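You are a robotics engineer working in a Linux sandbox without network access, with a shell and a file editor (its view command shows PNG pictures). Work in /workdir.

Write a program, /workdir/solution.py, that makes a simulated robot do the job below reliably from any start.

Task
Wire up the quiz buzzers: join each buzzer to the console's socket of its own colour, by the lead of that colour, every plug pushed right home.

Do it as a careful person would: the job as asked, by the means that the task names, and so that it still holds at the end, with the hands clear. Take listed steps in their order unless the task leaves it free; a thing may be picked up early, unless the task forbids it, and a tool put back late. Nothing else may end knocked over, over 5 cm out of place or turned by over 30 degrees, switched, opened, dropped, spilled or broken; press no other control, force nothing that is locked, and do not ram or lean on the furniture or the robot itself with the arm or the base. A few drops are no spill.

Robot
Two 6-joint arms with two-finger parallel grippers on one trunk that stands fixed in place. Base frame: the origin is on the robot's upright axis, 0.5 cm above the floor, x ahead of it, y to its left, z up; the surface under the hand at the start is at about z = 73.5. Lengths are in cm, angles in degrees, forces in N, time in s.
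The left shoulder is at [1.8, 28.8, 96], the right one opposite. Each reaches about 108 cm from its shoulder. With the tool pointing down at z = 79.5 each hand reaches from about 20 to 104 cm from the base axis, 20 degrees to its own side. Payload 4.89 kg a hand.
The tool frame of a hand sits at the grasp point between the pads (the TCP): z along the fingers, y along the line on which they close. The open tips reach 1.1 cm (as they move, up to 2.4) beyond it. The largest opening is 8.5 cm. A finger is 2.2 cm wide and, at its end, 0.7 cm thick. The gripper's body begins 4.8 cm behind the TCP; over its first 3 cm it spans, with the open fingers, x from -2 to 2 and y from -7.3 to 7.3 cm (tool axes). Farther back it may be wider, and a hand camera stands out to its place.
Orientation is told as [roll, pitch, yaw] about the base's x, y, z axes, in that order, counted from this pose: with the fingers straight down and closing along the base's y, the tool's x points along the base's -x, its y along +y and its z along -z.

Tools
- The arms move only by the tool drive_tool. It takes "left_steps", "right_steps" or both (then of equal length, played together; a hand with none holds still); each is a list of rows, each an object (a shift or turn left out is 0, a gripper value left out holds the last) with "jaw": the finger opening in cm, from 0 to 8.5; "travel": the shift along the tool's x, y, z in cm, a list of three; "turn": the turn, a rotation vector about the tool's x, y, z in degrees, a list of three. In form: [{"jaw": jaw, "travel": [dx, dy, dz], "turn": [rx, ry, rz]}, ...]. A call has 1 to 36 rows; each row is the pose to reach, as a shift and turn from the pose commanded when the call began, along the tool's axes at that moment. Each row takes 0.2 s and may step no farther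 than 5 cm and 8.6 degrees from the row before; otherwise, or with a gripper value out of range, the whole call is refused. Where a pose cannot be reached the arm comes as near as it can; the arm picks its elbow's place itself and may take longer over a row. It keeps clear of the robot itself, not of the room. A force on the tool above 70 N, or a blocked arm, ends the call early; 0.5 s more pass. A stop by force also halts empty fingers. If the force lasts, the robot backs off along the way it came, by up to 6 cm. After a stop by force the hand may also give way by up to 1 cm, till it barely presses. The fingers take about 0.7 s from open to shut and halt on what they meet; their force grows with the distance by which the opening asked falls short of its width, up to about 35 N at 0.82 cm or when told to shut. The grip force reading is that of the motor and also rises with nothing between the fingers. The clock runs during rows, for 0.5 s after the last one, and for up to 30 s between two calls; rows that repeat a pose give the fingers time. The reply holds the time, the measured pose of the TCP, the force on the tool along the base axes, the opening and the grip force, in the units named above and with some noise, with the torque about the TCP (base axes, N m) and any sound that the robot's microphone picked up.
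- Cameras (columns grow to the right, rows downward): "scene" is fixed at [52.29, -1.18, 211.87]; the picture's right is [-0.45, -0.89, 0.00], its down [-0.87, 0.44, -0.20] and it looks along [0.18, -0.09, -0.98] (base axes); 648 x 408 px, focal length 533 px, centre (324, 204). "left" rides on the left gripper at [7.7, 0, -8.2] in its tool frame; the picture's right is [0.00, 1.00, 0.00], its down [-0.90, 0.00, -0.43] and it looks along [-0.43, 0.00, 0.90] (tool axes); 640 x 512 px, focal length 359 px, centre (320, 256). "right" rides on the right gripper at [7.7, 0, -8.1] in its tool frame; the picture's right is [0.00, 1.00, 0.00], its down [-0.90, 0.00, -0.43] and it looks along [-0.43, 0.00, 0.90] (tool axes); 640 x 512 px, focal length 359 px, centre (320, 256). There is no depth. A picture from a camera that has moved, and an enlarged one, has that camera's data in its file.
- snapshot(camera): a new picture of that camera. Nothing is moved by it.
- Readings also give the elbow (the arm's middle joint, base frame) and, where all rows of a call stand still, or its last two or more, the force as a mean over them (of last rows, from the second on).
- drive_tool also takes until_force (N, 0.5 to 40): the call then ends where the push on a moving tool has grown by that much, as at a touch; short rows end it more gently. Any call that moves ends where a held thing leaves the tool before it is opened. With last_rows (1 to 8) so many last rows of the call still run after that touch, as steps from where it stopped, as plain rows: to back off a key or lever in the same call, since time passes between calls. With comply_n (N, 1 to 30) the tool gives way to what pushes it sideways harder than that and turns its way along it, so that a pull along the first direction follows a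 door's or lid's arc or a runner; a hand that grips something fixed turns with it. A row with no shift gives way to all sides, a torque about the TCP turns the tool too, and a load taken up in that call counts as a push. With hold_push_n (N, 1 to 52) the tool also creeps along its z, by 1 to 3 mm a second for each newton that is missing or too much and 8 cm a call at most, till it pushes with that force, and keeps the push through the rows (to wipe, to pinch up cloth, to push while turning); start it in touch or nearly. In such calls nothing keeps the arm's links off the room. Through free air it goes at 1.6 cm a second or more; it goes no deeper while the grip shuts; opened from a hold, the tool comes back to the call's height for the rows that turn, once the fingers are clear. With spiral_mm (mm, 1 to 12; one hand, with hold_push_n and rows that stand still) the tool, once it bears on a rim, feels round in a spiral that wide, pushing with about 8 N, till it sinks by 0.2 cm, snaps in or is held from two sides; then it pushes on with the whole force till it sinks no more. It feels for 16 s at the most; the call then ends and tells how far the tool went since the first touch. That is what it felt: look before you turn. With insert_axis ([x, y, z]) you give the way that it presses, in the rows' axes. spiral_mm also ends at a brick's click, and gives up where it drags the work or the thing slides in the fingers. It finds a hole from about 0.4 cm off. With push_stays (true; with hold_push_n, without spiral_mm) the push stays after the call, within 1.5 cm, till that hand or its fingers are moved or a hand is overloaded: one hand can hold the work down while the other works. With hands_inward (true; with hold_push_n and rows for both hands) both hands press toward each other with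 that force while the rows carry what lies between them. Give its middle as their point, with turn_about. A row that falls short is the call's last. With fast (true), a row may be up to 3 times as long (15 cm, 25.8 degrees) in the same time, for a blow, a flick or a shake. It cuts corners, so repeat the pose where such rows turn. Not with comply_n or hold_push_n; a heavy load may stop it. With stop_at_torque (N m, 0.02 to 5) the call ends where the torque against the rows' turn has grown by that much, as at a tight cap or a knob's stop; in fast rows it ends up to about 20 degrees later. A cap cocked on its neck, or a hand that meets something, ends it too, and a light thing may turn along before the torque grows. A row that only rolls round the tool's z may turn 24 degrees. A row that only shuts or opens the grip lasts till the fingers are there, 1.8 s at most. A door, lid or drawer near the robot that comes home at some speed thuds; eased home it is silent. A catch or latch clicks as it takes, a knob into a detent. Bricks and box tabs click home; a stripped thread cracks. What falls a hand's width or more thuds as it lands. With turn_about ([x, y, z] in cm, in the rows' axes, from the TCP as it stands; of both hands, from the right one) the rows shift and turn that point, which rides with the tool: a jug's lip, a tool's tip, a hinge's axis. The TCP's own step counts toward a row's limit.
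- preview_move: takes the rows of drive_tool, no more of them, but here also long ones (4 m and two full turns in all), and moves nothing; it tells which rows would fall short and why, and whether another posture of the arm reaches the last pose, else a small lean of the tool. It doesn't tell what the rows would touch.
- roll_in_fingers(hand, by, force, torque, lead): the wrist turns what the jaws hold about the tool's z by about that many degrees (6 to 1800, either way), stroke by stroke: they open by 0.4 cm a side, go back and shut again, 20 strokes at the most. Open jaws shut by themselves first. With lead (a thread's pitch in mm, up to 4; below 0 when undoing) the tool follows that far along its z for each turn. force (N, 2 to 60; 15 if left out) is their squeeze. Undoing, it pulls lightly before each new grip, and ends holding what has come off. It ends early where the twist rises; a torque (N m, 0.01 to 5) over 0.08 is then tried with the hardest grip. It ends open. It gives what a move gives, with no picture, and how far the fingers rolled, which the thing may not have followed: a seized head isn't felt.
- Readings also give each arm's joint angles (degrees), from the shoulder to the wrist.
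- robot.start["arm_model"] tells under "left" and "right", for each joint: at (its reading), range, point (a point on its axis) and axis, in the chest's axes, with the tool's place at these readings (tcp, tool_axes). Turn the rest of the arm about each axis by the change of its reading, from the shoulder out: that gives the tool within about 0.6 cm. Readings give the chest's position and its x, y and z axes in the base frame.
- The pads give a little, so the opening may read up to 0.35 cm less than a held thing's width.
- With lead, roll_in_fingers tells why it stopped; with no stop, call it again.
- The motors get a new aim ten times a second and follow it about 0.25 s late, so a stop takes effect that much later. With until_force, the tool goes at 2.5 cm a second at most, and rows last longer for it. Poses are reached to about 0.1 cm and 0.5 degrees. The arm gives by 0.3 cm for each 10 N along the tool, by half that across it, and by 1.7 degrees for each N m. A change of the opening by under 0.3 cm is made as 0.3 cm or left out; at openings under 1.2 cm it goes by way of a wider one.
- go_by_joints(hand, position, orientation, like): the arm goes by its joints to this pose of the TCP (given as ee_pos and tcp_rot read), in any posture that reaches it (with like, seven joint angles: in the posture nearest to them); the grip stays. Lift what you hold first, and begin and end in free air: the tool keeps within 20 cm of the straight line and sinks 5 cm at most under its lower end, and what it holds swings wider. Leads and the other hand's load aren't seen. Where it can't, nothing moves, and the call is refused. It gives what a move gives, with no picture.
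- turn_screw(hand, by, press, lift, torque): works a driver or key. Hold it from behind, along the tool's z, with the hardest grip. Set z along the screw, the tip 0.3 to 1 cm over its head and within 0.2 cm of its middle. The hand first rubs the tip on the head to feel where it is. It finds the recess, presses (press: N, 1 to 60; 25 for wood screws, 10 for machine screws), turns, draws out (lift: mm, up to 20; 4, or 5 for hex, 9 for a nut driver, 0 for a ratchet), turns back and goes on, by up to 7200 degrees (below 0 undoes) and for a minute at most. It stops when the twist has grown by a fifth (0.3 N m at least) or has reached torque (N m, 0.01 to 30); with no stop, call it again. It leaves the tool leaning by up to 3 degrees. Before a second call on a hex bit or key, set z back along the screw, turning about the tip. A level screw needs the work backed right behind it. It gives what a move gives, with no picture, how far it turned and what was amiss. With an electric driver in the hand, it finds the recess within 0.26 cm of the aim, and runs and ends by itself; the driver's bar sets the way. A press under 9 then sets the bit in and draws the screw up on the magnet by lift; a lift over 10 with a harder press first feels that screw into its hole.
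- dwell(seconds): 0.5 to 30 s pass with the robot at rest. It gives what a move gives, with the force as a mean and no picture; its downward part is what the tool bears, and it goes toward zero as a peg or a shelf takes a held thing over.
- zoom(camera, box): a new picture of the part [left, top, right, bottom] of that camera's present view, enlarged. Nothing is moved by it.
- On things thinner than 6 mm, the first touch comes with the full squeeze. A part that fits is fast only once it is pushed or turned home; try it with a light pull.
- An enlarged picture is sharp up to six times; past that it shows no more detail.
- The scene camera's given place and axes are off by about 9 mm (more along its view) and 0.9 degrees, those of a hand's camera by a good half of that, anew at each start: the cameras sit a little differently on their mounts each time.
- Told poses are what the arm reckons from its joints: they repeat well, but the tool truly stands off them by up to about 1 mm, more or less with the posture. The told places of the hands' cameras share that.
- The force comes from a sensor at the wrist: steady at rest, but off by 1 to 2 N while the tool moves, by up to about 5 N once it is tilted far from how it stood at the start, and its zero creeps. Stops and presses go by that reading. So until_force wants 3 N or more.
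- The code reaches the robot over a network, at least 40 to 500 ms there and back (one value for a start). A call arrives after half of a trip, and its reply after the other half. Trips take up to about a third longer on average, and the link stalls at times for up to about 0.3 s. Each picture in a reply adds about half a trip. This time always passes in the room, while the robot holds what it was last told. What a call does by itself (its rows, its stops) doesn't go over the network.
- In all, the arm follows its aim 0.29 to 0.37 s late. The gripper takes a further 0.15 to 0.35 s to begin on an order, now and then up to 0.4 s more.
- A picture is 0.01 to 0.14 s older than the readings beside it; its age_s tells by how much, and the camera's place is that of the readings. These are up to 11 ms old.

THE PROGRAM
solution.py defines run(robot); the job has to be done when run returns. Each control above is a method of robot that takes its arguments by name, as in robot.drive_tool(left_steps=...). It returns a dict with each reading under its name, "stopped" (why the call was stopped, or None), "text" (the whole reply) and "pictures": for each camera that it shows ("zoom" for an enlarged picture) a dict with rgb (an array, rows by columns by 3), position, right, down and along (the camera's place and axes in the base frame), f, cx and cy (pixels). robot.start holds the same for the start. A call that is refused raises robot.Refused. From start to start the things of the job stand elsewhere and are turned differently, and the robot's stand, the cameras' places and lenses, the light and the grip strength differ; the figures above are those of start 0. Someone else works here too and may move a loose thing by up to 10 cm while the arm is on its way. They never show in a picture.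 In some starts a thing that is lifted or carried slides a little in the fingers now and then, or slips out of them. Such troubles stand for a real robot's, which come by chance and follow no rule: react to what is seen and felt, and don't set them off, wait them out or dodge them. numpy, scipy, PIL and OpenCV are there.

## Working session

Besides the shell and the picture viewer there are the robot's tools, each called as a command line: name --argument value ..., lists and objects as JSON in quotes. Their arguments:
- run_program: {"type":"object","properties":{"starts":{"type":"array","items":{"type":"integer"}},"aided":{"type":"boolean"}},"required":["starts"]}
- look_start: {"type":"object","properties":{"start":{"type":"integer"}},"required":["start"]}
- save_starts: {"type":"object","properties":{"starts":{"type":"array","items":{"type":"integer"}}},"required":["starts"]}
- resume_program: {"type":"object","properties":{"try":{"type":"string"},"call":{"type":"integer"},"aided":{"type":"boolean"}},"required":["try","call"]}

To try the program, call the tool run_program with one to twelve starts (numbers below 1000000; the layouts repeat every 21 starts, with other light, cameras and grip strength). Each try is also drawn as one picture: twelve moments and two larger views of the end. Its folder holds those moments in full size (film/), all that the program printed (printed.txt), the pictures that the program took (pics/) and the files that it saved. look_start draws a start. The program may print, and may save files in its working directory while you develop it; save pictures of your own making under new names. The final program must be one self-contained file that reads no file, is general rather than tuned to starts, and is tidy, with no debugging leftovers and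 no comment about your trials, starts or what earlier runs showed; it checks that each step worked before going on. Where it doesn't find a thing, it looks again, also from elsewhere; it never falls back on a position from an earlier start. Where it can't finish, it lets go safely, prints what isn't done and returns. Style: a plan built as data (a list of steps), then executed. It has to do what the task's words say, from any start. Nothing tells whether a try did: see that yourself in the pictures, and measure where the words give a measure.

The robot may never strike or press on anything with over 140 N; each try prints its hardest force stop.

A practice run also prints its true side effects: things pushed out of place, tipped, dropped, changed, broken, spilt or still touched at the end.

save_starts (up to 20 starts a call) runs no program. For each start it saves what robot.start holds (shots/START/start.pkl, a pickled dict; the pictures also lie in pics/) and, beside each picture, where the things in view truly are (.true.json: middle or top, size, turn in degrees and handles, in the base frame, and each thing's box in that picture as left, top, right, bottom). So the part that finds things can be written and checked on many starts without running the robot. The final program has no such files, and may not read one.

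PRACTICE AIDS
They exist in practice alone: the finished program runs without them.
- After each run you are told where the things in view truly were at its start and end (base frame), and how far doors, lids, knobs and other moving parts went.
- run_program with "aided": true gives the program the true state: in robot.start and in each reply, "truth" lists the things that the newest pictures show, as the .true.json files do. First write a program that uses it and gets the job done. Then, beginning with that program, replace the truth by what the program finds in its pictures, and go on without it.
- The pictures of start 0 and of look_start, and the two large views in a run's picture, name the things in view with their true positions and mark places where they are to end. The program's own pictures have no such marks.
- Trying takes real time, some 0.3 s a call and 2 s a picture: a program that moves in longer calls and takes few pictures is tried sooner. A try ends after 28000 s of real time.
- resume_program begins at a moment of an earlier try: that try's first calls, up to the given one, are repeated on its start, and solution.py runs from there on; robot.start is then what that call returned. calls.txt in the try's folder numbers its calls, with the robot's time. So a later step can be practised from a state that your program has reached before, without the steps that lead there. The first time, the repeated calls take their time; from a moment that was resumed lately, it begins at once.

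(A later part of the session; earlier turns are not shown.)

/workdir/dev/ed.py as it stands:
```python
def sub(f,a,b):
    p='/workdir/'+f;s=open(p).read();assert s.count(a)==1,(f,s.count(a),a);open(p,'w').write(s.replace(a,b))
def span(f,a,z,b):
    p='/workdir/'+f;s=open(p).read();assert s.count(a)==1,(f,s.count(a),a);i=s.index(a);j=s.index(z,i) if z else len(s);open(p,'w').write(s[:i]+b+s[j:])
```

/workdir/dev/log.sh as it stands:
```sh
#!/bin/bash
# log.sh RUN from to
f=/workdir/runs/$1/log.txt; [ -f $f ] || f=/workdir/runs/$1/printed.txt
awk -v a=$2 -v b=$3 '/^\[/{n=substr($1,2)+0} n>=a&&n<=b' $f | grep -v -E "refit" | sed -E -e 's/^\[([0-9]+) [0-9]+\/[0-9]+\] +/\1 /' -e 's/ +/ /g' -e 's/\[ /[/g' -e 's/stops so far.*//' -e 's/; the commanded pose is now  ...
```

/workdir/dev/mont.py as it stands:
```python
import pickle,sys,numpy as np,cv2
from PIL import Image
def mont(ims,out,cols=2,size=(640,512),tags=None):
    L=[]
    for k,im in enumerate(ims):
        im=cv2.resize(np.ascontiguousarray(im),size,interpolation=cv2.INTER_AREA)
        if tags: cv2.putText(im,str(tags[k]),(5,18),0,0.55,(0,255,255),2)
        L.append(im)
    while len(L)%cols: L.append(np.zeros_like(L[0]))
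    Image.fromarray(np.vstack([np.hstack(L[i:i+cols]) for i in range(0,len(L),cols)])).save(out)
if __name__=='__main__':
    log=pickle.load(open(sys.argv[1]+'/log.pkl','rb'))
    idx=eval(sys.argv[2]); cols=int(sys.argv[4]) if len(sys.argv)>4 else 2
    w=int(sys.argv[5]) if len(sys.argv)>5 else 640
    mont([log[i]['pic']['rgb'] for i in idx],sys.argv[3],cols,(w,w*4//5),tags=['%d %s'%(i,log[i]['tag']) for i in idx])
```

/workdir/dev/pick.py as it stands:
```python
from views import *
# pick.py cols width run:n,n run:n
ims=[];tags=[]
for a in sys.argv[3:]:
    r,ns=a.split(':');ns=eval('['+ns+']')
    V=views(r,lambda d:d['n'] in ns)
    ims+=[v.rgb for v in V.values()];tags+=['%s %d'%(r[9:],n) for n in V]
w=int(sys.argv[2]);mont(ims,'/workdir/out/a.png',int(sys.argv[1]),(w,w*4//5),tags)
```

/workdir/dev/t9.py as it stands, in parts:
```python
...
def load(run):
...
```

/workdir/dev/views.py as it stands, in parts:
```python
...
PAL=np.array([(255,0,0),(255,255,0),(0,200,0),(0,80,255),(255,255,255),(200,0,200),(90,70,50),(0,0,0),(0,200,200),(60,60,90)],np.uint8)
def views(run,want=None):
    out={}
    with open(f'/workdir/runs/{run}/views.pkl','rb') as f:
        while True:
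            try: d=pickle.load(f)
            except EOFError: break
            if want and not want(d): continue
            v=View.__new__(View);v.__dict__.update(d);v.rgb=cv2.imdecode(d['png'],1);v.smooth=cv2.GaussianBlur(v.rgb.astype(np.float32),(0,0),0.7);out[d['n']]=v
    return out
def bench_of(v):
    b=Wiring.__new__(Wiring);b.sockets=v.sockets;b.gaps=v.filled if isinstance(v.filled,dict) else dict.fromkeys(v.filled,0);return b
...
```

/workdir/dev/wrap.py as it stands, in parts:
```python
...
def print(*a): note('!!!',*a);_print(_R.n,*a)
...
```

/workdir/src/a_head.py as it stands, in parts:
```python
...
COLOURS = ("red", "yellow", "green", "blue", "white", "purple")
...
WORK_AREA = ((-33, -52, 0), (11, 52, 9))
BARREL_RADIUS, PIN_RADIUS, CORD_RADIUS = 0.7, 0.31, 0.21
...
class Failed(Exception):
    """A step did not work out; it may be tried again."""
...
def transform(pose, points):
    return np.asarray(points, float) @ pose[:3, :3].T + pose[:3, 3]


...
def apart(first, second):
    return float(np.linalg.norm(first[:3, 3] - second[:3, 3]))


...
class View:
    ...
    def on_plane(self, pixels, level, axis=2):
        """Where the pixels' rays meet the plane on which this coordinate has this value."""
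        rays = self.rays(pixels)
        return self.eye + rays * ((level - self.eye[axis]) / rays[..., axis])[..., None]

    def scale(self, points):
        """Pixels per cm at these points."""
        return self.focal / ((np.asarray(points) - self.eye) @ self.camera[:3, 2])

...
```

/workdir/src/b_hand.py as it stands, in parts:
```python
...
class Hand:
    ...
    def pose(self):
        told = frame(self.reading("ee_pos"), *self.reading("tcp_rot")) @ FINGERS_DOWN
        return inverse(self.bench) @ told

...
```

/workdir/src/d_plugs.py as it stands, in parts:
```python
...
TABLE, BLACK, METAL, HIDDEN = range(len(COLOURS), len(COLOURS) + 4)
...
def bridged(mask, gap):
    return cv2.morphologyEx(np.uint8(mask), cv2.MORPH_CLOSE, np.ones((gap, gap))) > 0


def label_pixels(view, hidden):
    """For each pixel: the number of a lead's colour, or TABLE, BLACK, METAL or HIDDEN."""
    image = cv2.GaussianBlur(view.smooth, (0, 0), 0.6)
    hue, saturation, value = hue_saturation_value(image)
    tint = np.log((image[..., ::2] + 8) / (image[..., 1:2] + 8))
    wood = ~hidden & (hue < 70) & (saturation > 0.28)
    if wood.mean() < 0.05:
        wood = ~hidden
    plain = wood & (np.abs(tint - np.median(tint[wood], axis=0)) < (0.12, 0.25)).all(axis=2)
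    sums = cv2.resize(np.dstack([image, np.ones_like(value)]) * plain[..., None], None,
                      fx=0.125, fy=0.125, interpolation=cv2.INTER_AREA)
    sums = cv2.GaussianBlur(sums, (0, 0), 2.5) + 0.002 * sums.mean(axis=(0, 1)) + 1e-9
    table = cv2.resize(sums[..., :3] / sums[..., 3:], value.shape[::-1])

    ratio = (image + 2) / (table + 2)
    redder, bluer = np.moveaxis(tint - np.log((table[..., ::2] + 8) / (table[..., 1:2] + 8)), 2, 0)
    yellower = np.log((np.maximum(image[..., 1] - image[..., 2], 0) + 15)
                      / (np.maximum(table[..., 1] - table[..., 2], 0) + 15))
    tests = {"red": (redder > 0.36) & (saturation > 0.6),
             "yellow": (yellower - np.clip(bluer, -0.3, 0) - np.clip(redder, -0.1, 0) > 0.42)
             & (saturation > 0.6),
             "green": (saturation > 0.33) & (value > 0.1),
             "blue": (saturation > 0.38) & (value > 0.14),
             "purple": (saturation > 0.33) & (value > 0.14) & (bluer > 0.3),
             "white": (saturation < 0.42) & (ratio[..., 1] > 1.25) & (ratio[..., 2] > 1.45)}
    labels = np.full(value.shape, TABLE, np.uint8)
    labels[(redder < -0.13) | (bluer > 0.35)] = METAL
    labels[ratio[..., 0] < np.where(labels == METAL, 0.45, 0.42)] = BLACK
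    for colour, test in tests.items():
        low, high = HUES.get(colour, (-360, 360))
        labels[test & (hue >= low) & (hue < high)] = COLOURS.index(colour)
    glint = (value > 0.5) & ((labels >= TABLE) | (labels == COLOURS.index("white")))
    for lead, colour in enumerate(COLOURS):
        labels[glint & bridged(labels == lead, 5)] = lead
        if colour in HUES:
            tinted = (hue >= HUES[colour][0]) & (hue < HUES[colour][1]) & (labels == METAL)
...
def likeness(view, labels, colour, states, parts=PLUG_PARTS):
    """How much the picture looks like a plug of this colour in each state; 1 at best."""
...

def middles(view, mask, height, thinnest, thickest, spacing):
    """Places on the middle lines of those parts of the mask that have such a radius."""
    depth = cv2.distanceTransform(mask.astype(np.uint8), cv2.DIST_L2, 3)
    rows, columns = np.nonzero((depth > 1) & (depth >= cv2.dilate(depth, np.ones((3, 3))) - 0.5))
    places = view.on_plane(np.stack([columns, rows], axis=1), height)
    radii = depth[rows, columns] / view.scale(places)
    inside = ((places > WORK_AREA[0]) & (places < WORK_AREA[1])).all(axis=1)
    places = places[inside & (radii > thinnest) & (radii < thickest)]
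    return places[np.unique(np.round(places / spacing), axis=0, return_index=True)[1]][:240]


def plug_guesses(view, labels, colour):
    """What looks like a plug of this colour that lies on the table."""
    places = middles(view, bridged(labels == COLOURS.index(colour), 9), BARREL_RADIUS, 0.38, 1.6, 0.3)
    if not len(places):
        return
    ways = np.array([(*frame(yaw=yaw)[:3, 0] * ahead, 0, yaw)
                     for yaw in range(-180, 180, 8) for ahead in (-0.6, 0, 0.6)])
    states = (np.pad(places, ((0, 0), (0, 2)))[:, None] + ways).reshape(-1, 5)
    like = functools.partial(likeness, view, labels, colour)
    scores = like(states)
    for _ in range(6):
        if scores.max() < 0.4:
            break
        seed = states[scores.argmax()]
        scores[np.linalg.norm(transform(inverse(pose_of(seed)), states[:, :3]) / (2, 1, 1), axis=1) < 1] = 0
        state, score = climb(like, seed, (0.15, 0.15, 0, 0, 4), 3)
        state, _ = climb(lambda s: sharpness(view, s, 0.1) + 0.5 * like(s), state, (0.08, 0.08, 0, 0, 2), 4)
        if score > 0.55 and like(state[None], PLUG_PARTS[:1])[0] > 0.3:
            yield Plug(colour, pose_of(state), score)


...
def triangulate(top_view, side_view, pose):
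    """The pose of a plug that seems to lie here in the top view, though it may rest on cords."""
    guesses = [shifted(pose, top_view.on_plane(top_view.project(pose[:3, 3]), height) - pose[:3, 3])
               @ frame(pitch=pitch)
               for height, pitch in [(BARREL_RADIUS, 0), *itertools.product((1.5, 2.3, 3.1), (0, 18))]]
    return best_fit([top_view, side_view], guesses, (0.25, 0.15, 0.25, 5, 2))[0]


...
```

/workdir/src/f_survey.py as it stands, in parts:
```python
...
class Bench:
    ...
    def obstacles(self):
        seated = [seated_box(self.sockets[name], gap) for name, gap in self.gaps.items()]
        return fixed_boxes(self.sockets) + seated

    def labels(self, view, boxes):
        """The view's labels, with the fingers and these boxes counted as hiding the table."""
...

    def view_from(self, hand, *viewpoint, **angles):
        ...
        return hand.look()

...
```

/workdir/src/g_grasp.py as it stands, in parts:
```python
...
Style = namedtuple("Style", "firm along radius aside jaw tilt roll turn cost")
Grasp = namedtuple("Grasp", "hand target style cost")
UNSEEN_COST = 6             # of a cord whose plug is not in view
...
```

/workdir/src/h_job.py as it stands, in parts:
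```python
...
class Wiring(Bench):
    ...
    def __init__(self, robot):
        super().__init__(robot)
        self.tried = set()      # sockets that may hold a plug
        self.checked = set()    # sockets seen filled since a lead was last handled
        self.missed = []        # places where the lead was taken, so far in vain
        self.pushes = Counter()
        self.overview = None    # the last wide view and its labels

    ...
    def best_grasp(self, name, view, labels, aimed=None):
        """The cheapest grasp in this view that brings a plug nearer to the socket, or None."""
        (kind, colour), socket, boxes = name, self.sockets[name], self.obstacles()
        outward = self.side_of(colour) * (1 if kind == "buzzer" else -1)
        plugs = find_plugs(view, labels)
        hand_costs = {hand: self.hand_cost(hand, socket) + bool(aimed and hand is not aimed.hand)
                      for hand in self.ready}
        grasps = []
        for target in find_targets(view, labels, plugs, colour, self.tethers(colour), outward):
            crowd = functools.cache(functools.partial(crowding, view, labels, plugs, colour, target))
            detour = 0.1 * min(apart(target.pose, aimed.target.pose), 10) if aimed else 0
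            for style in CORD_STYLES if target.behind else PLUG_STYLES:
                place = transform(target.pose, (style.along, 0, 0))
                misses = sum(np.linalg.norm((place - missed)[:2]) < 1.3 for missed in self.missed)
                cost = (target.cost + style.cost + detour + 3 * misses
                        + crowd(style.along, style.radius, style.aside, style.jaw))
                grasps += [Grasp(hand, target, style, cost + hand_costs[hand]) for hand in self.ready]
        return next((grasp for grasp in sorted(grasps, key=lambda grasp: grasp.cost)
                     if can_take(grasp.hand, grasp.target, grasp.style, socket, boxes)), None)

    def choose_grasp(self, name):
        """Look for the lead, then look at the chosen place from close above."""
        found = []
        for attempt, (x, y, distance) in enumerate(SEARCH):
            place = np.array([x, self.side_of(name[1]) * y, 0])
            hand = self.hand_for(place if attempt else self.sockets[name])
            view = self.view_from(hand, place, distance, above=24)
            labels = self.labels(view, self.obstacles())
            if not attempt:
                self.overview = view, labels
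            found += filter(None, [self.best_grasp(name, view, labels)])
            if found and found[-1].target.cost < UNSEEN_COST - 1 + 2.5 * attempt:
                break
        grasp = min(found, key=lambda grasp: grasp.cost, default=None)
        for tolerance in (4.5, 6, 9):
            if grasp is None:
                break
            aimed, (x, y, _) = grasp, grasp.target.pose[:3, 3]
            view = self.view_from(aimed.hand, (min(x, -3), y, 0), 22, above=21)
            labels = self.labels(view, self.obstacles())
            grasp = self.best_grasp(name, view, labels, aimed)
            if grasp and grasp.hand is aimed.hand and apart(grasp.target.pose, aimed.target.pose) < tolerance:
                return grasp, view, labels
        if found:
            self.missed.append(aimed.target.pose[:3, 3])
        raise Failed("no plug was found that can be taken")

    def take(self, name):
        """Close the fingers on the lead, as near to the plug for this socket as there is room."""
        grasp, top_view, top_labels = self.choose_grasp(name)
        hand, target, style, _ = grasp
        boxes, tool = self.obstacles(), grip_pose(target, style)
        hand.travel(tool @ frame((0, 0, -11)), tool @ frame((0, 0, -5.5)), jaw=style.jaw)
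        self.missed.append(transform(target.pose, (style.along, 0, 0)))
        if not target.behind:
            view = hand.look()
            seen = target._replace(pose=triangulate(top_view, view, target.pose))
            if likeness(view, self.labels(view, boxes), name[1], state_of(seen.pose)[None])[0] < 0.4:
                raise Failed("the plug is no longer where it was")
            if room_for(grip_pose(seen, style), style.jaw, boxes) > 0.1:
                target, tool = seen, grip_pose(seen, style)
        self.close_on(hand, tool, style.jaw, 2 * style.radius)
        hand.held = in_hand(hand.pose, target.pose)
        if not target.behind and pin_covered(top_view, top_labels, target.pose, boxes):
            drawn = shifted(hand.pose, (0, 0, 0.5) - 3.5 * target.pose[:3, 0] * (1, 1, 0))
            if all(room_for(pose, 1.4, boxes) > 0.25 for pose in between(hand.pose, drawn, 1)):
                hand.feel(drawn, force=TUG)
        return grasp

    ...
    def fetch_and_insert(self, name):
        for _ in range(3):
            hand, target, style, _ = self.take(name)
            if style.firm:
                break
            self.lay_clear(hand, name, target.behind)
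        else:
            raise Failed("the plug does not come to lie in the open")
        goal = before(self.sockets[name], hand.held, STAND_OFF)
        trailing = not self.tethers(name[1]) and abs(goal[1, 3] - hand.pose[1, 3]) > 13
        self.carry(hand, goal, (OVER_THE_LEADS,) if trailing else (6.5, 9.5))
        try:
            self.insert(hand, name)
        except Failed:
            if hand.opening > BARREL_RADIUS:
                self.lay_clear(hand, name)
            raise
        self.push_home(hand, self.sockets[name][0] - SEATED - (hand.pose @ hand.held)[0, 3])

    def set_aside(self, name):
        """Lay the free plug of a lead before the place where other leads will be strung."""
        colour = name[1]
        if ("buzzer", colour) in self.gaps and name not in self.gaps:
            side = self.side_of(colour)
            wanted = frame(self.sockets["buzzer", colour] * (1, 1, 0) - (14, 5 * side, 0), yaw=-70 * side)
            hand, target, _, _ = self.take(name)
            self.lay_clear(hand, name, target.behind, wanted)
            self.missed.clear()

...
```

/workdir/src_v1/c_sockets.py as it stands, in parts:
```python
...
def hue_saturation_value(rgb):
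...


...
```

```bash
cd /workdir/dev; sh log.sh 014_start130 262 277 200 | grep -v " look "; echo ...; sh log.sh 014_start130 303 362 200 | grep -E "best_grasp|===|!!!|aim \(|FORCE"; echo; sh log.sh 014_start129 150 170 200 | grep -E "best_grasp|!!!"; python3 pick.py 4 480 014_start130:264,266,268,310,352 014_start129:152,154,166
```

```text
262 r 1 [-16.08 -28.77 15.56] [0.1 -18.1 -0.4] F [1.7 -0.3 0.7] w 1.28 
262 === connect (buzzer, white)
263 r 5 [-17.58 -16.51 28.29] [0.1 0. 0. ] F [0.5 -0.7 -1.4] w 8.52 
264 best_grasp (buzzer, white) right [-10.87 -30.16 0.7 0. -17.35] behind 0.0 tc 0.7 (False, -3.0, 0.37, 0, 1.4, 0, 0, 0) cost 5.7
265 r 6 [-4.9 -29.71 14.12] [0.3 0.1 0. ] F [-0.1 -0.1 -0.2] w 8.52 
266 best_grasp (buzzer, white) right [-12.56 -28.1 0.7 0. -8.2 ] behind 0.0 tc 0.0 (False, -3.0, 0.37, 0, 1.4, 10, 0, 0) cost 6.3
267 r 6 [-16.82 -27.51 8.09] [-0.3 -10.1 -8.2] F [0.3 -0.2 0. ] w 1.45 
268 best_fit [-0.03 -0.09 0.24 2.76 0.06] 0.53
268 !!! connect buzzer white - the plug is no longer where it was
268 === connect (buzzer, white)
269 r 2 [-17.6 -27.42 12.47] [-0.3 -10.2 -8.2] F [0.8 -0.3 -0.9] w 1.45 
270 r 5 [-17.52 -16.44 28.32] [-0. -0.1 0.1] F [0.2 -0.4 -1.2] w 8.52 
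271 best_grasp (buzzer, white) right [-10.84 -30.12 0.7 0. -16.35] behind 0.0 tc 0.6 (False, -3.0, 0.37, 0, 1.4, 0, 0, 0) cost 5.5
272 r 6 [-5.04 -29.69 14.08] [0.1 0.1 0.2] F [0.1 1.6 -0.2] w 8.52 
273 best_grasp (buzzer, white) right [-12.53 -28.05 0.7 0. -9.34] behind 0.0 tc 0.1 (False, -3.0, 0.37, -0.25, 1.4, 10, 0, 0) cost 9.5
274 r 6 [-16.84 -27.57 8.14] [0.2 -9.8 -9.7] F [0.5 -0.2 -0.7] w 1.36 
275 best_fit [0.32 -0.33 3.05 -3.32 0.07] 0.61
275 !!! connect buzzer white - the plug is no longer where it was
275 === connect (buzzer, white)
276 r 2 [-17.58 -27.44 12.41] [0.2 -9.7 -9.7] F [0.7 0.2 -0.4] w 1.36 
277 r 5 [-17.6 -16.36 28.22] [-0.4 -0.2 0. ] F [0.5 -0.6 -1.5] w 8.52 
...
303 !!! connect buzzer white - the plug is no longer where it was
303 === connect (buzzer, white)
306 best_grasp (buzzer, white) right [-10.83 -30.1 0.7 0. -14.29] behind 0.0 tc 0.6 (False, -3.0, 0.37, 0, 1.4, 0, 0, 0) cost 5.5
308 best_grasp (buzzer, white) right [-12.6 -28.11 0.7 0. -11.9 ] behind 0.0 tc 0.0 (False, -3.0, 0.37, -0.25, 1.4, 10, 0, 0) cost 24.4
310 !!! connect buzzer white - the plug is no longer where it was
310 === connect (console, white)
313 best_grasp (console, white) right [-14.85 -11.56 0.7 -0. 42.37] behind 0.0 tc 0.0 (True, -0.3, 0.7, 0, 2.2, 18, 0, 0) cost -0.0
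315 best_grasp (console, white) right [-14.89 -11.57 0.7 -0. 42.17] behind 0.0 tc 0.0 (True, -0.3, 0.7, 0, 2.2, 18, 0, 0) cost -0.0
321 aim (console, white) [0. -0.01 -0.01] [-6.14 -7.21 3.22 0.51 0.23] bite 2.15
322 r 16 {until: 7} [-4.07 -7.18 5.08] [-0.2 -17.9 -0.2] F [5.7 -0.4 -0.6] w 1.45 stopped in row 16 : FORCE
328 === connect (console, blue)
330 best_grasp (console, blue) right [-20.8 -19.07 0.7 -0. 45.74] behind 0.0 tc 0.0 (True, -0.3, 0.7, 0, 2.2, 18, 0, 0) cost 0.1
332 best_grasp (console, blue) right [-20.78 -19.12 0.7 -0. 44.76] behind 0.0 tc 0.0 (True, -0.3, 0.7, 0, 2.2, 18, 0, 0) cost -0.0
339 aim (console, blue) [0. 0.01 -0. ] [-6.19 -2.46 3.16 0.46 0.25] bite 2.00
340 r 16 {until: 7} [-4.09 -2.34 5.09] [0. -18.4 -0.3] F [4.1 0.4 -1.1] w 1.45 stopped in row 16 : FORCE
346 === connect (buzzer, purple)
348 === connect (buzzer, white)
350 best_grasp (buzzer, white) right [-16.8 -17.31 0.21 -0. -64. ] behind 5.6 tc 6.6 (False, 0, 0.21, 0, 1.7, 0, 0, 0) cost 11.0
352 best_grasp (buzzer, white) None
354 best_grasp (buzzer, white) right [-16.33 -19.02 0.21 0. -68.32] behind 8.6 tc 1.7 (False, 0, 0.21, 0, 1.7, 0, 0, 0) cost 6.2
358 r 17 {until: 7} [-20.82 -14.03 5.35] [0.3 0. -17.9] F [4.1 -1.1 -1.1] w 0.27 stopped in row 13 : FORCE
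359 !!! connect buzzer white - the lead was caught on its way
361 === connect (buzzer, white)
362 r 3 {until: 7} [-19.89 -14.87 9.69] [-0. -0.4 -27.5] F [4.3 -1.3 -2.3] w 1.28 stopped in row 3 : FORCE

152 best_grasp (buzzer, yellow) left [-12.87 3.6 0.21 0. -16.1 ] behind 4.6 tc 0.9 (False, 0, 0.21, -0.3, 1.25, 0, 0, 0) cost 6.0
154 best_grasp (buzzer, yellow) None
154 !!! connect buzzer yellow - no plug was found that can be taken
156 best_grasp (buzzer, yellow) left [-15.75 4.44 0.21 0. -12.47] behind 7.6 tc 1.5 (False, 0, 0.21, 0, 1.7, 0, 0, 0) cost 6.3
158 best_grasp (buzzer, yellow) None
158 !!! connect buzzer yellow - no plug was found that can be taken
160 best_grasp (buzzer, yellow) left [-8.66 2.5 0.7 0. -16.63] behind 0.0 tc 0.1 (False, -3.0, 0.37, -0.25, 1.4, 0, 0, 0) cost 7.0
162 best_grasp (buzzer, yellow) None
162 !!! connect buzzer yellow - no plug was found that can be taken
164 best_grasp (buzzer, yellow) left [-19.63 5.3 0.21 0. -11.87] behind 11.6 tc 2.3 (False, 0, 0.21, 0, 1.7, 0, 0, 0) cost 6.9
166 best_grasp (buzzer, yellow) left [-14.79 7.16 0.21 0. -23.49] behind 7.6 tc 1.5 (False, 0, 0.21, 0, 1.7, 0, 0, 0) cost 6.4
168 best_grasp (buzzer, yellow) left [-14.01 6.79 0.21 0. -24.17] behind 6.6 tc 1.3 (False, 0, 0.21, 0, 1.7, 0, 0, 0) cost 5.9
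```

View /workdir/out/a.png

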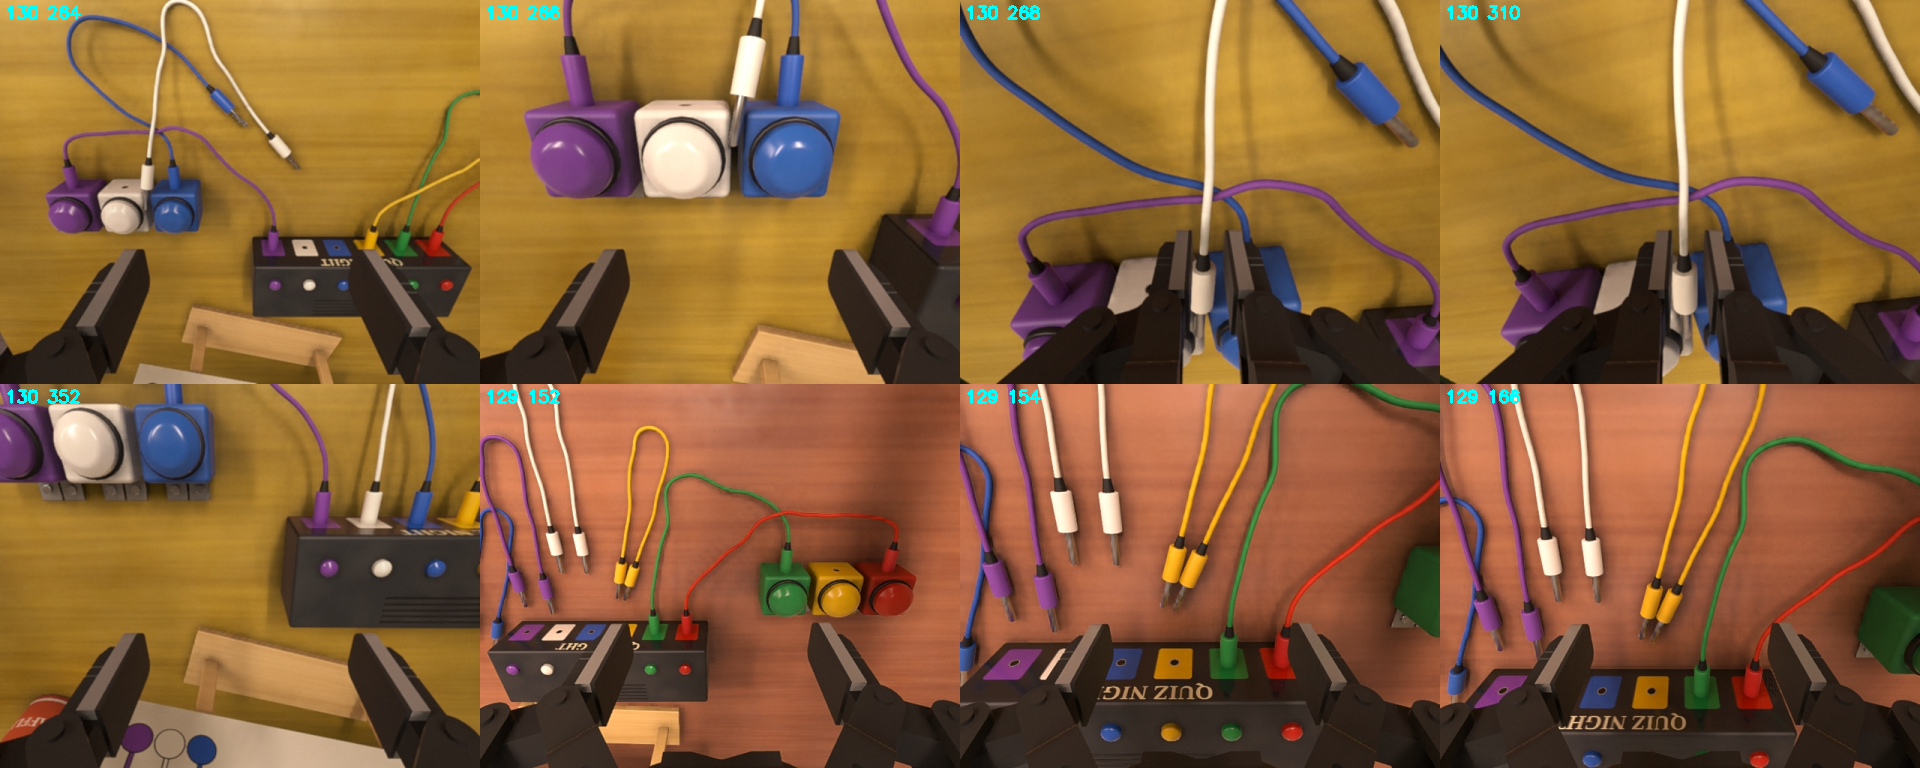

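```bash
cd /workdir/dev; python3 - <<'E'
from ed import *
span('src/d_plugs.py','def middles(','def plug_guesses','''def thick_places(view, mask):
    """Places in those parts of the mask that are too thick to be a cord."""
    depth = cv2.distanceTransform(np.uint8(mask), cv2.DIST_L2, 3)
    rows, columns = np.nonzero(depth > 1)
    places = view.on_plane(np.stack([columns, rows], axis=1), BARREL_RADIUS)
    inside = ((places > WORK_AREA[0]) & (places < WORK_AREA[1])).all(axis=1)
    places = places[inside & (depth[rows, columns] > 0.4 * view.scale(places))]
    places = np.unique(np.round(places / 0.35), axis=0) * 0.35
    return places[::len(places) // 240 + 1]


''')
sub('src/d_plugs.py','middles(view, bridged(labels == COLOURS.index(colour), 9), BARREL_RADIUS, 0.38, 1.6, 0.3)','thick_places(view, bridged(labels == COLOURS.index(colour), 9))')
sub('src/d_plugs.py','itertools.product((1.5, 2.3, 3.1), (0, 18))','itertools.product((1.5, 2.3, 3.1, 4, 5), (0, 18))')
E
python3 t8.py 014_start{125,127,128,129,130,131} 011_start3 010_start1; cp ../out/a.png ../out/b.png
sh log.sh 014_start125 74 86 200 | grep -v " look "; echo; sh log.sh 014_start127 211 223 200 | grep -v " look "; echo;  sh log.sh 014_start128 136 147 200 | grep -v " look "; python3 pick.py 5 384 "014_start125:*range(73,84)" "014_start127:*range(210,222)" "014_start128:137,139,149"
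```

```text
1289 Counter({'fals': 37, 'miss': 2})
74 l 7 [-15.23 33.14 7.89] [0.3 -18.1 22.3] F [-0.3 -0.2 0.5] w 2.2 
75 best_fit [0.18 0.31 2.87 -5.8 1.23] 0.56
76 l 12 {until: 4} [-13.58 34.06 5.33] [-0. -23.9 23.5] F [-0.5 -0.7 0.8] w 2.2 
77 l 1 [-13.59 34.06 5.32] [0. -23.9 23.6] F [-0.9 -0. 0.5] w 1.4 
78 l 8 {until: 7} [-16.78 32.7 5.78] [-0. -23.9 23.5] F [0. -0.7 -0.3] w 1.4 
79 l 10 {until: 7} [-17.02 39.17 5.03] [-0.3 -18.1 0.4] F [-0.1 -0.2 0.5] w 1.4 
80 best_fit [0.57 0.09 0.27 -18.18 0.61] 0.74
81 l 7 {until: 7} [-18.88 35.91 3.21] [0.2 0.1 -0.7] F [-0.1 -0. 0.6] w 1.4 
82 l 2 {until: 4} [-18.86 35.92 2.85] [0.2 0.1 -0.7] F [-0. 0.1 0.6] w 1.4 
83 l 1 [-18.86 35.92 2.85] [0.2 0.1 -0.7] F [-0.4 0.1 0.8] w 2.28 
83 !!! connect buzzer red - the plug has slid in the fingers
83 === connect (buzzer, red)
84 l 3 {until: 7} [-18.92 35.92 12.52] [0.2 0.1 -0.7] F [-0.1 0.2 -0.6] w 2.28 
85 l 7 {until: 7} [-17.21 16.87 28.85] [0.2 -0.1 -0.1] F [-0.2 0.5 -0.3] w 8.53 
86 best_grasp (buzzer, red) left [-18.04 36.38 0.7 -0. 12.24] behind 0.0 tc 0.0 (True, -0.3, 0.7, 0, 2.2, 18, 0, 0) cost -0.2

211 r 9 {until: 7} [-17.11 -25.68 4.94] [-0. -18.3 -0.3] F [-0.5 1.8 -0.2] w 1.4 
212 best_fit [0.06 0.08 0.74 -16.94 0.28] 0.65
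213 r 3 {until: 7} [-17.13 -25.65 14.91] [-0. -18.3 -0.3] F [-0.2 1.2 -1.4] w 1.4 
215 r 3 {until: 7} [-17.04 -25.66 4.95] [-0. -18.3 -0.3] F [0.1 1.8 0.4] w 1.4 
215 best_fit [0.09 0.08 0.72 -17.12 0.29] 0.63
215 aim (buzzer, blue) [0. 0. 0.] [-16.07 -25.59 3.9 -17.09 -0.06] bite 2.10
216 r 17 {until: 7} [-14.91 -25.68 4.47] [0.2 -1. -0.3] F [-0.3 0.9 -0.1] w 1.4 stopped in row 14 : FORCE
217 r 4 [-16.81 -25.66 4.5 ] [-0.1 -1.5 -0.3] F [1. -0.1 -0.2] w 1.4 
218 best_fit [0.05 -0. 0.3 -9.76 0.01] 0.76
219 r 6 {until: 7} [-18.47 -28.11 3.29] [-0. 8.6 -0. ] F [0.9 0.1 0. ] w 1.4 
220 r 2 {until: 4} [-18.49 -28.1 2.88] [0.1 8.6 -0. ] F [0.5 -0.5 -0.3] w 1.4 
221 r 1 [-18.49 -28.1 2.9 ] [0.1 8.6 -0. ] F [0.6 -0.3 -0.1] w 2.27 
221 !!! connect buzzer blue - the plug has slid in the fingers
221 === connect (buzzer, blue)
222 r 3 {until: 7} [-17.03 -28.11 12.48] [0.1 8.5 -0. ] F [1.2 -0.6 -0.9] w 2.27 
223 r 4 {until: 7} [-12.25 -25.45 14.96] [0. -14.7 -0. ] F [-1. 0.7 -0.6] w 8.51 

136 best_grasp (console, red) left [-20.6 26.56 0.21 0. -17.01] behind 13.6 tc 2.7 (False, 0, 0.21, 0, 1.7, 0, 0, 0) cost 7.4
137 l 5 [-14.68 26.81 13.57] [0.3 0.3 -0.2] F [0.3 -0.8 -0.1] w 8.52 
138 best_grasp (console, red) left [-21.42 26.75 0.21 0. -16.89] behind 14.6 tc 2.9 (False, 0, 0.21, 0, 1.7, 0, 0, 0) cost 7.5
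139 l 5 [-21.4 26.72 7.84] [-0.1 -0.2 -16.5] F [0.3 -0.2 0.1] w 1.72 
140 l 13 {until: 4} [-21.39 26.76 2.51] [-0. -0.2 -17. ] F [0.3 -0. 0.8] w 1.72 stopped in row 13 : FORCE
141 l 1 [-21.39 26.76 2.51] [-0. -0.2 -17. ] F [0.5 -0. 0.1] w 0.4 
142 l 13 {until: 7} [-23.84 19.34 5.55] [0.6 -0.1 -4.6] F [2.6 3.8 0. ] w 0.4 stopped in row 10 : FORCE
143 l 3 [-23.08 21.91 5.34] [-0.4 -0.2 -8.6] F [0.2 -0.5 0.2] w 0.4 
143 !!! connect console red - the lead was caught on its way
144 l 6 {until: 4} [-23.07 21.9 3.23] [-0.4 -0.2 -8.7] F [0. -0.6 0.3] w 0.4 
145 l 1 [-23.07 21.9 3.23] [-0.4 -0.2 -8.6] F [0.3 -0.1 0.2] w 1.27 
145 === connect (console, red)
146 l 3 {until: 7} [-23.17 21.92 12.47] [-0.4 -0.2 -8.6] F [0.4 -0.3 -0.7] w 1.27 
147 l 5 {until: 7} [-17.3 17.28 27.59] [-0.1 0. -0.2] F [0.2 -0.1 -0.3] w 8.48 
```

View /workdir/out/b.png

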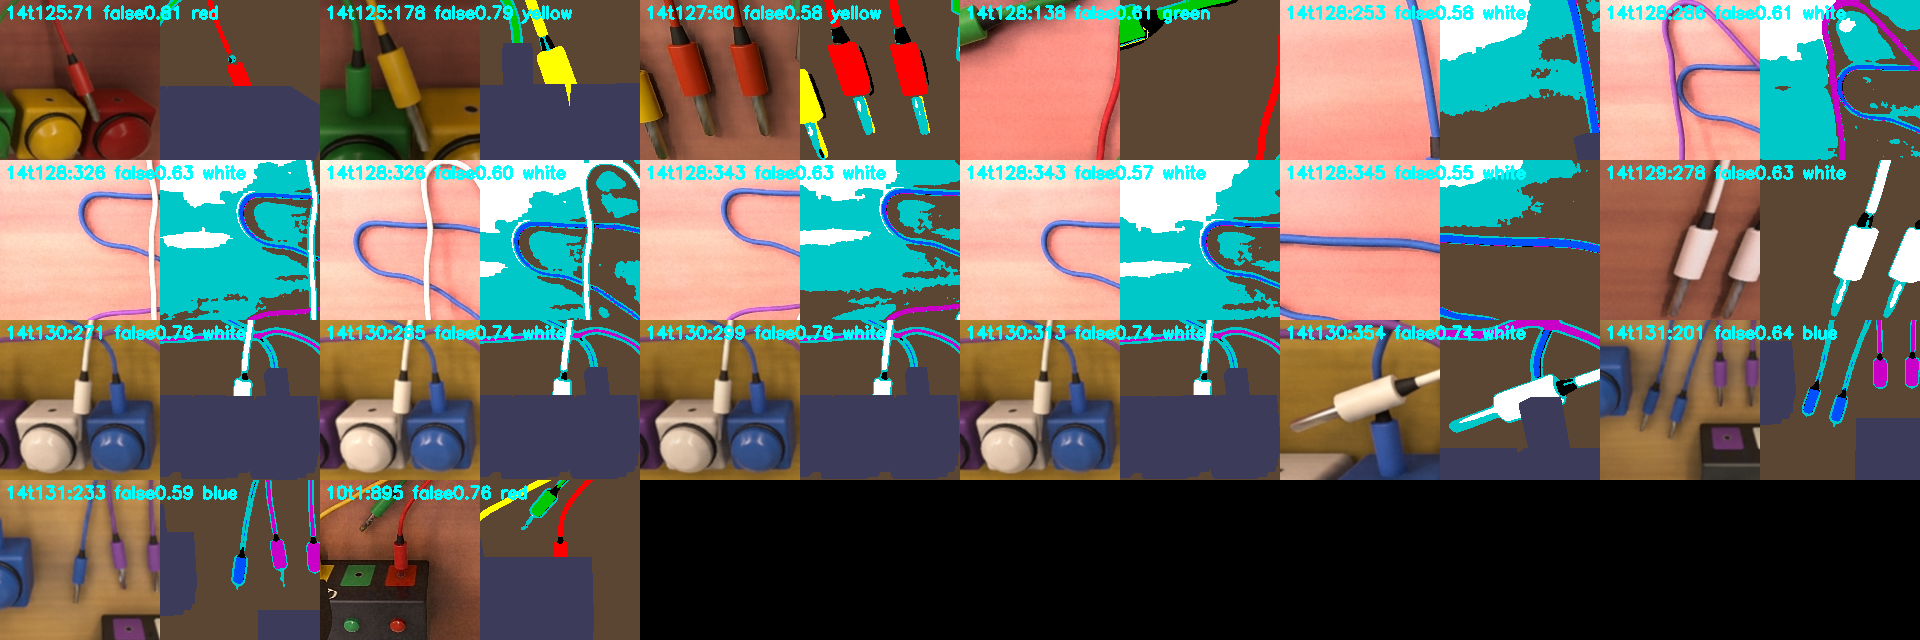

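View /workdir/out/a.png

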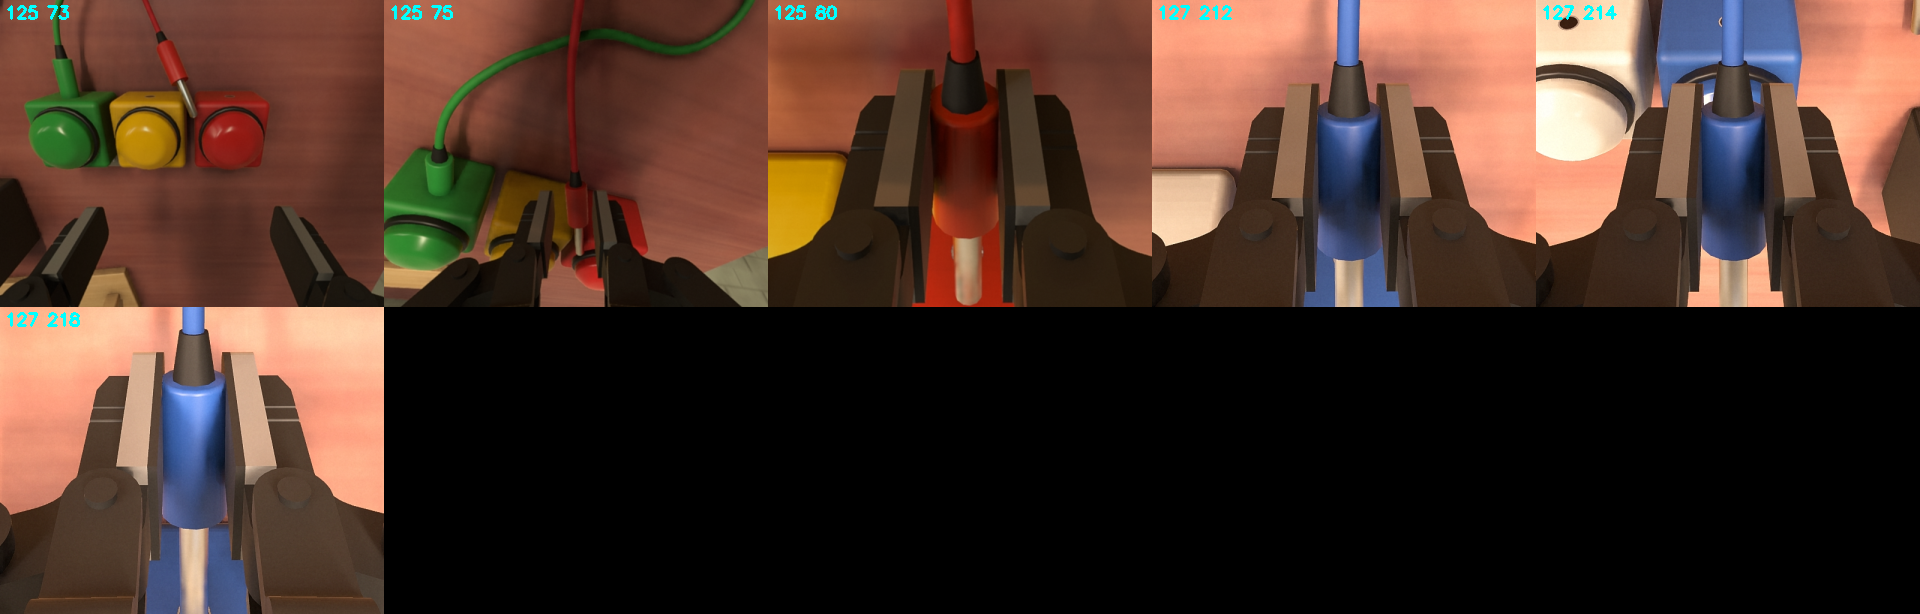

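```bash
cd /workdir/dev; cp ../src/d_plugs.py d_old.txt; python3 - <<'E'
from ed import *
span('src/d_plugs.py','def label_pixels(','    yellower = ','''def tint_of(image):
    """How much redder and bluer than green each pixel is."""
    return np.log((image[..., ::2] + 8) / (image[..., 1:2] + 8))


def bare_table(image, hidden):
    """The picture as it would be with nothing on the table, shadows and glare included."""
    small, shown = image[::4, ::4], ~hidden[::4, ::4]
    hue, saturation, value = hue_saturation_value(small)
    wood = shown & (hue < 70) & (saturation > 0.28)
    usual = np.median(tint_of(small)[wood if wood.mean() > 0.05 else shown], axis=0)
    for _ in range(8):
        plain = shown & (np.abs(tint_of(small) - usual) < (0.12, 0.25)).all(axis=2)
        sums = np.dstack([small, np.ones_like(value)]) * plain[..., None]
        sums = cv2.GaussianBlur(sums, (0, 0), 5) + 0.002 * sums.mean(axis=(0, 1)) + 1e-9
        table = sums[..., :3] / sums[..., 3:]
        usual = np.where(table[..., :1] > 225, tint_of(table), usual)
    return cv2.resize(table, hidden.shape[::-1])


def label_pixels(view, hidden):
    """For each pixel: the number of a lead's colour, or TABLE, BLACK, METAL or HIDDEN."""
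    image = cv2.GaussianBlur(view.smooth, (0, 0), 0.6)
    hue, saturation, value = hue_saturation_value(image)
    table = bare_table(image, hidden)
    brighter = image > np.minimum((table + 2) * (0, 1.25, 1.45) - 2, table / 2 + 130)
    redder, bluer = np.moveaxis(tint_of(image) - tint_of(table), 2, 0)
''')
sub('src/d_plugs.py','(saturation < 0.42) & (ratio[..., 1] > 1.25) & (ratio[..., 2] > 1.45)}','(saturation < 0.42) & brighter.all(axis=2)}')
sub('src/d_plugs.py','labels[ratio[..., 0] < np.where(labels == METAL, 0.45, 0.42)] = BLACK','labels[image[..., 0] < table[..., 0] * np.where(labels == METAL, 0.45, 0.42)] = BLACK')
E
cat > t11.py <<'E'
from views import *
import views as M
new=label_pixels;G=dict(M.__dict__);exec(open('d_old.txt').read(),G);old=G['label_pixels']
C=[]
for r in sorted(glob.glob('/workdir/runs/01[1-9]_start*')):
    r=r.split('/')[-1];V=views(r,lambda d:'choose' in d['tag'] or 'take' in d['tag'])
    n=max(V,key=lambda n:(V[n].rgb[:350,:,1]>205).mean());C.append(((V[n].rgb[:350,:,1]>205).mean(),r,n,V[n]))
C.sort(key=lambda c:-c[0]);ims=[];tags=[]
for s,r,n,v in C[:6]:
    b=bench_of(v);ims.append(v.rgb[:380]);tags+=['%s %d %.2f'%(r,n,s),'old','new']
    for f in(old,new): M.label_pixels=f;ims.append(PAL[b.labels(v,b.obstacles())][:380])
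mont(ims,'/workdir/out/a.png',6,(320,190),tags)
E
python3 t8.py 014_start{125,127,128,129,130,131} 011_start3 010_start1; python3 t11.py
```

```text
1289 Counter({'fals': 22, 'miss': 2})
```

View /workdir/out/a.png

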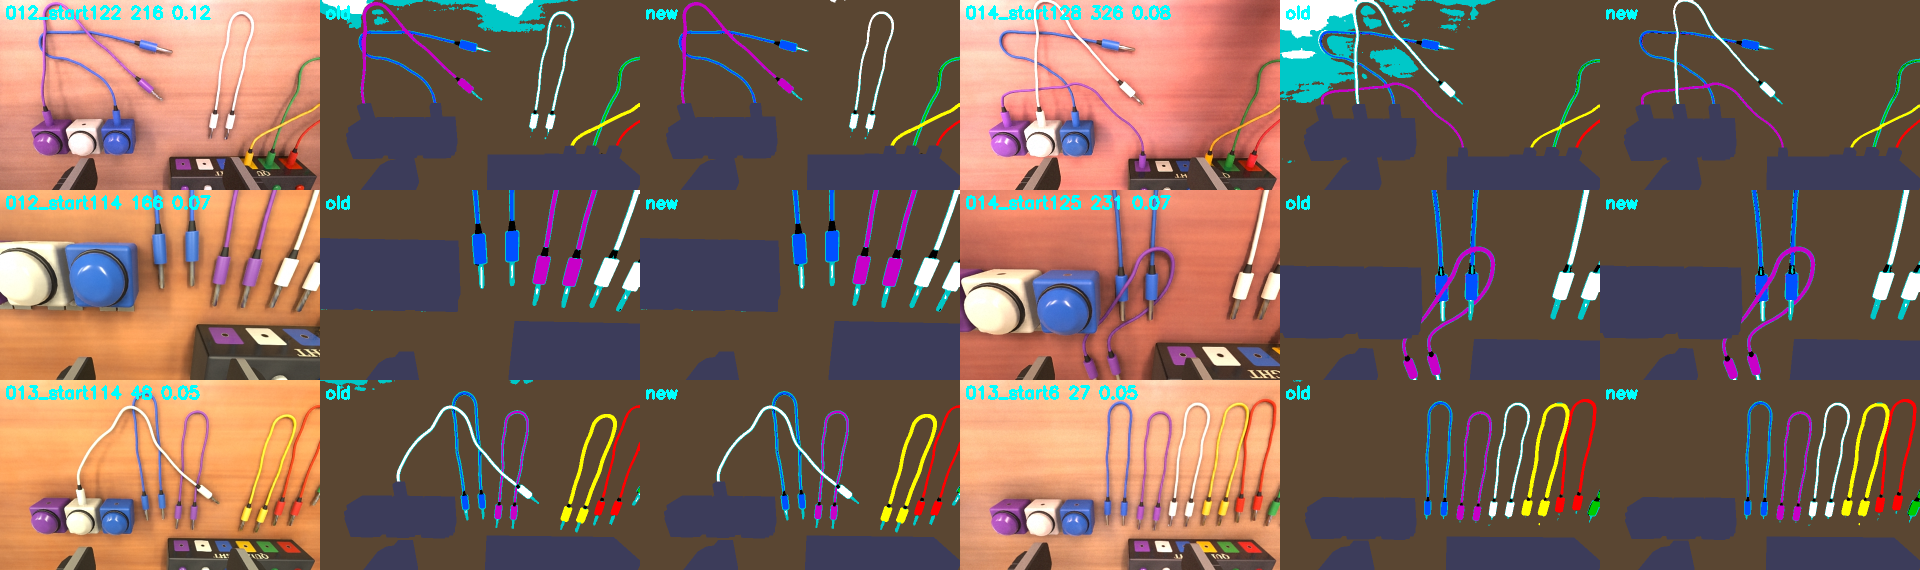

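```bash
cd /workdir/dev; python3 - <<'E'
from ed import *
sub('src/h_job.py','''        grasp = min(found, key=lambda grasp: grasp.cost, default=None)
        for tolerance in (4.5, 6, 9):
            if grasp is None:
                break
            aimed, (x, y, _) = grasp, grasp.target.pose[:3, 3]
            view = self.view_from(aimed.hand, (min(x, -3), y, 0), 22, above=21)
            labels = self.labels(view, self.obstacles())
            grasp = self.best_grasp(name, view, labels, aimed)
            if grasp and grasp.hand is aimed.hand and apart(grasp.target.pose, aimed.target.pose) < tolerance:
                return grasp, view, labels
        if found:
            self.missed.append(aimed.target.pose[:3, 3])
        raise Failed("no plug was found that can be taken")
''','''        if not found:
            raise Failed("no plug was found that can be taken")
        return min(found, key=lambda grasp: grasp.cost)

    def choose_grasp(self, name):
        """Look for the lead, then look at the chosen place from close above."""
        first = grasp = self.search(name)
        for tolerance in (4.5, 6, 9):
            aimed, (x, y, _) = grasp, grasp.target.pose[:3, 3]
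            view = self.view_from(aimed.hand, (min(x, -3), y, 0), 22, above=21)
            labels = self.labels(view, self.obstacles())
            grasp = self.best_grasp(name, view, labels, aimed)
            if grasp is None:
                break
            if grasp.hand is aimed.hand and apart(grasp.target.pose, aimed.target.pose) < tolerance:
                self.missed.append((first.place, grasp.place))
                return grasp, view, labels
        self.missed.append((first.place, aimed.place))
        raise Failed("the plug was not found from close above")
''')
sub('src/h_job.py','''    def choose_grasp(self, name):
        """Look for the lead, then look at the chosen place from close above."""
        found = []''','''    def search(self, name):
        """Look for the lead from one place after another; gives the best grasp that was seen."""
        found = []''')
sub('src/h_job.py','''                misses = sum(np.linalg.norm((place - missed)[:2]) < 1.3 for missed in self.missed)
''','''                misses = sum(np.hypot(*(places - place).T[:2]).min() < 1.3 for places in self.missed)
''')
sub('src/h_job.py','Grasp(hand, target, style, cost + hand_costs[hand])','Grasp(hand, target, style, place, cost + hand_costs[hand])')
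sub('src/g_grasp.py','"hand target style cost"','"hand target style place cost"')
sub('src/h_job.py','''        self.missed.append(transform(target.pose, (style.along, 0, 0)))
''','')
sub('src/h_job.py','hand, target, style, _ = grasp','hand, target, style, *_ = grasp')
sub('src/h_job.py','hand, target, style, _ = self.take(name)','hand, target, style, *_ = self.take(name)')
sub('src/h_job.py','hand, target, _, _ = self.take(name)','hand, target, *_ = self.take(name)')
sub('src/h_job.py','likeness(view, self.labels(view, boxes), name[1]','likeness(view, self.labels(view, []), name[1]')
sub('src/h_job.py','# places where the lead was taken, so far in vain','# for each try at the lead in hand: the places that it aimed at')
E
cat > st2.py <<'E'
import re,sys,glob,numpy as np
A=[];B=[]
for f in sorted(glob.glob('/workdir/runs/%s_start*/log.txt'%sys.argv[1])):
    snap=set();cur=None;n=0
    for l in open(f):
        if '=== connect' in l: cur=l.split('connect')[1].strip()
        if 'heard' in l:
            h=l.split('heard:')[1].strip()
            if 'snap' in h: snap.add(cur);n+=1
            if h!='snap': print(f.split('/')[3],cur,l[:8],h)
        if 'plug_gap' in l:
            g=l.split()[-1]
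            if g=='None':
                if cur in snap: print('None though snapped',f.split('/')[3],l[:6],cur)
            else: (A if cur in snap else B).append(float(g))
    if n!=12 or len(snap)!=12: print(f,n,len(snap))
print('snapped',len(A),np.percentile(A,[0,1,50,99,100]).round(2));print('not',np.sort(B).round(2))
E
python3 st2.py "01[24]"; python3 - <<'E'
from views import *
for r in sorted(glob.glob('/workdir/runs/01[24]_start*')):
    first={};moved=set()
    with open(r+'/views.pkl','rb') as f:
        while True:
            try:d=pickle.load(f)
            except EOFError:break
            for t in d['truth'] or []:
                if 'plug' in t['name'] or 'centre' not in t or ('lead' in t['name'] and d['n']>30):continue
                if sum(u['name']==t['name'] for u in d['truth'])>1: continue
                c=first.setdefault(t['name'],t['centre'])
                if np.linalg.norm(np.subtract(c,t['centre']))>1: moved.add(t['name'])
    print(r[-12:],moved,end=' ')
print(list(first))
E
```

```text
012_start117 ('console', 'red') [112 287 thud
014_start125 ('buzzer', 'red') [66 148/ thud
014_start125 ('buzzer', 'yellow') [145 364 thud
014_start125 ('buzzer', 'yellow') [158 390 thud
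014_start125 ('buzzer', 'yellow') [171 419 thud
014_start128 ('buzzer', 'green') [55 107/ thud
014_start129 ('console', 'blue') [339 109 thud
014_start130 ('buzzer', 'yellow') [140 453 thud
014_start133 ('console', 'green') [146 419 thud
snapped 485 [-0.19 -0.15 -0.02  0.1   0.15]
not [0.24 0.24 0.24 0.29 0.29 0.31 0.31 0.32 0.47 0.52 0.52 0.53 1.03 1.1
 1.65 1.67 1.68 1.72]
012_start113 set() 012_start114 set() 012_start115 set() 012_start116 set() 012_start117 set() 012_start118 set() 012_start119 set() 012_start120 set() 012_start121 set() 012_start122 set() 012_start123 set() 012_start124 set() 014_start125 set() 014_start126 set() 014_start127 set() 014_start128 set() 014_start129 set() 014_start130 set() 014_start131 set() 014_start132 set() 014_start133 set() ['red lead', 'yellow lead', 'green lead', 'blue lead', 'white lead', 'purple lead']
```

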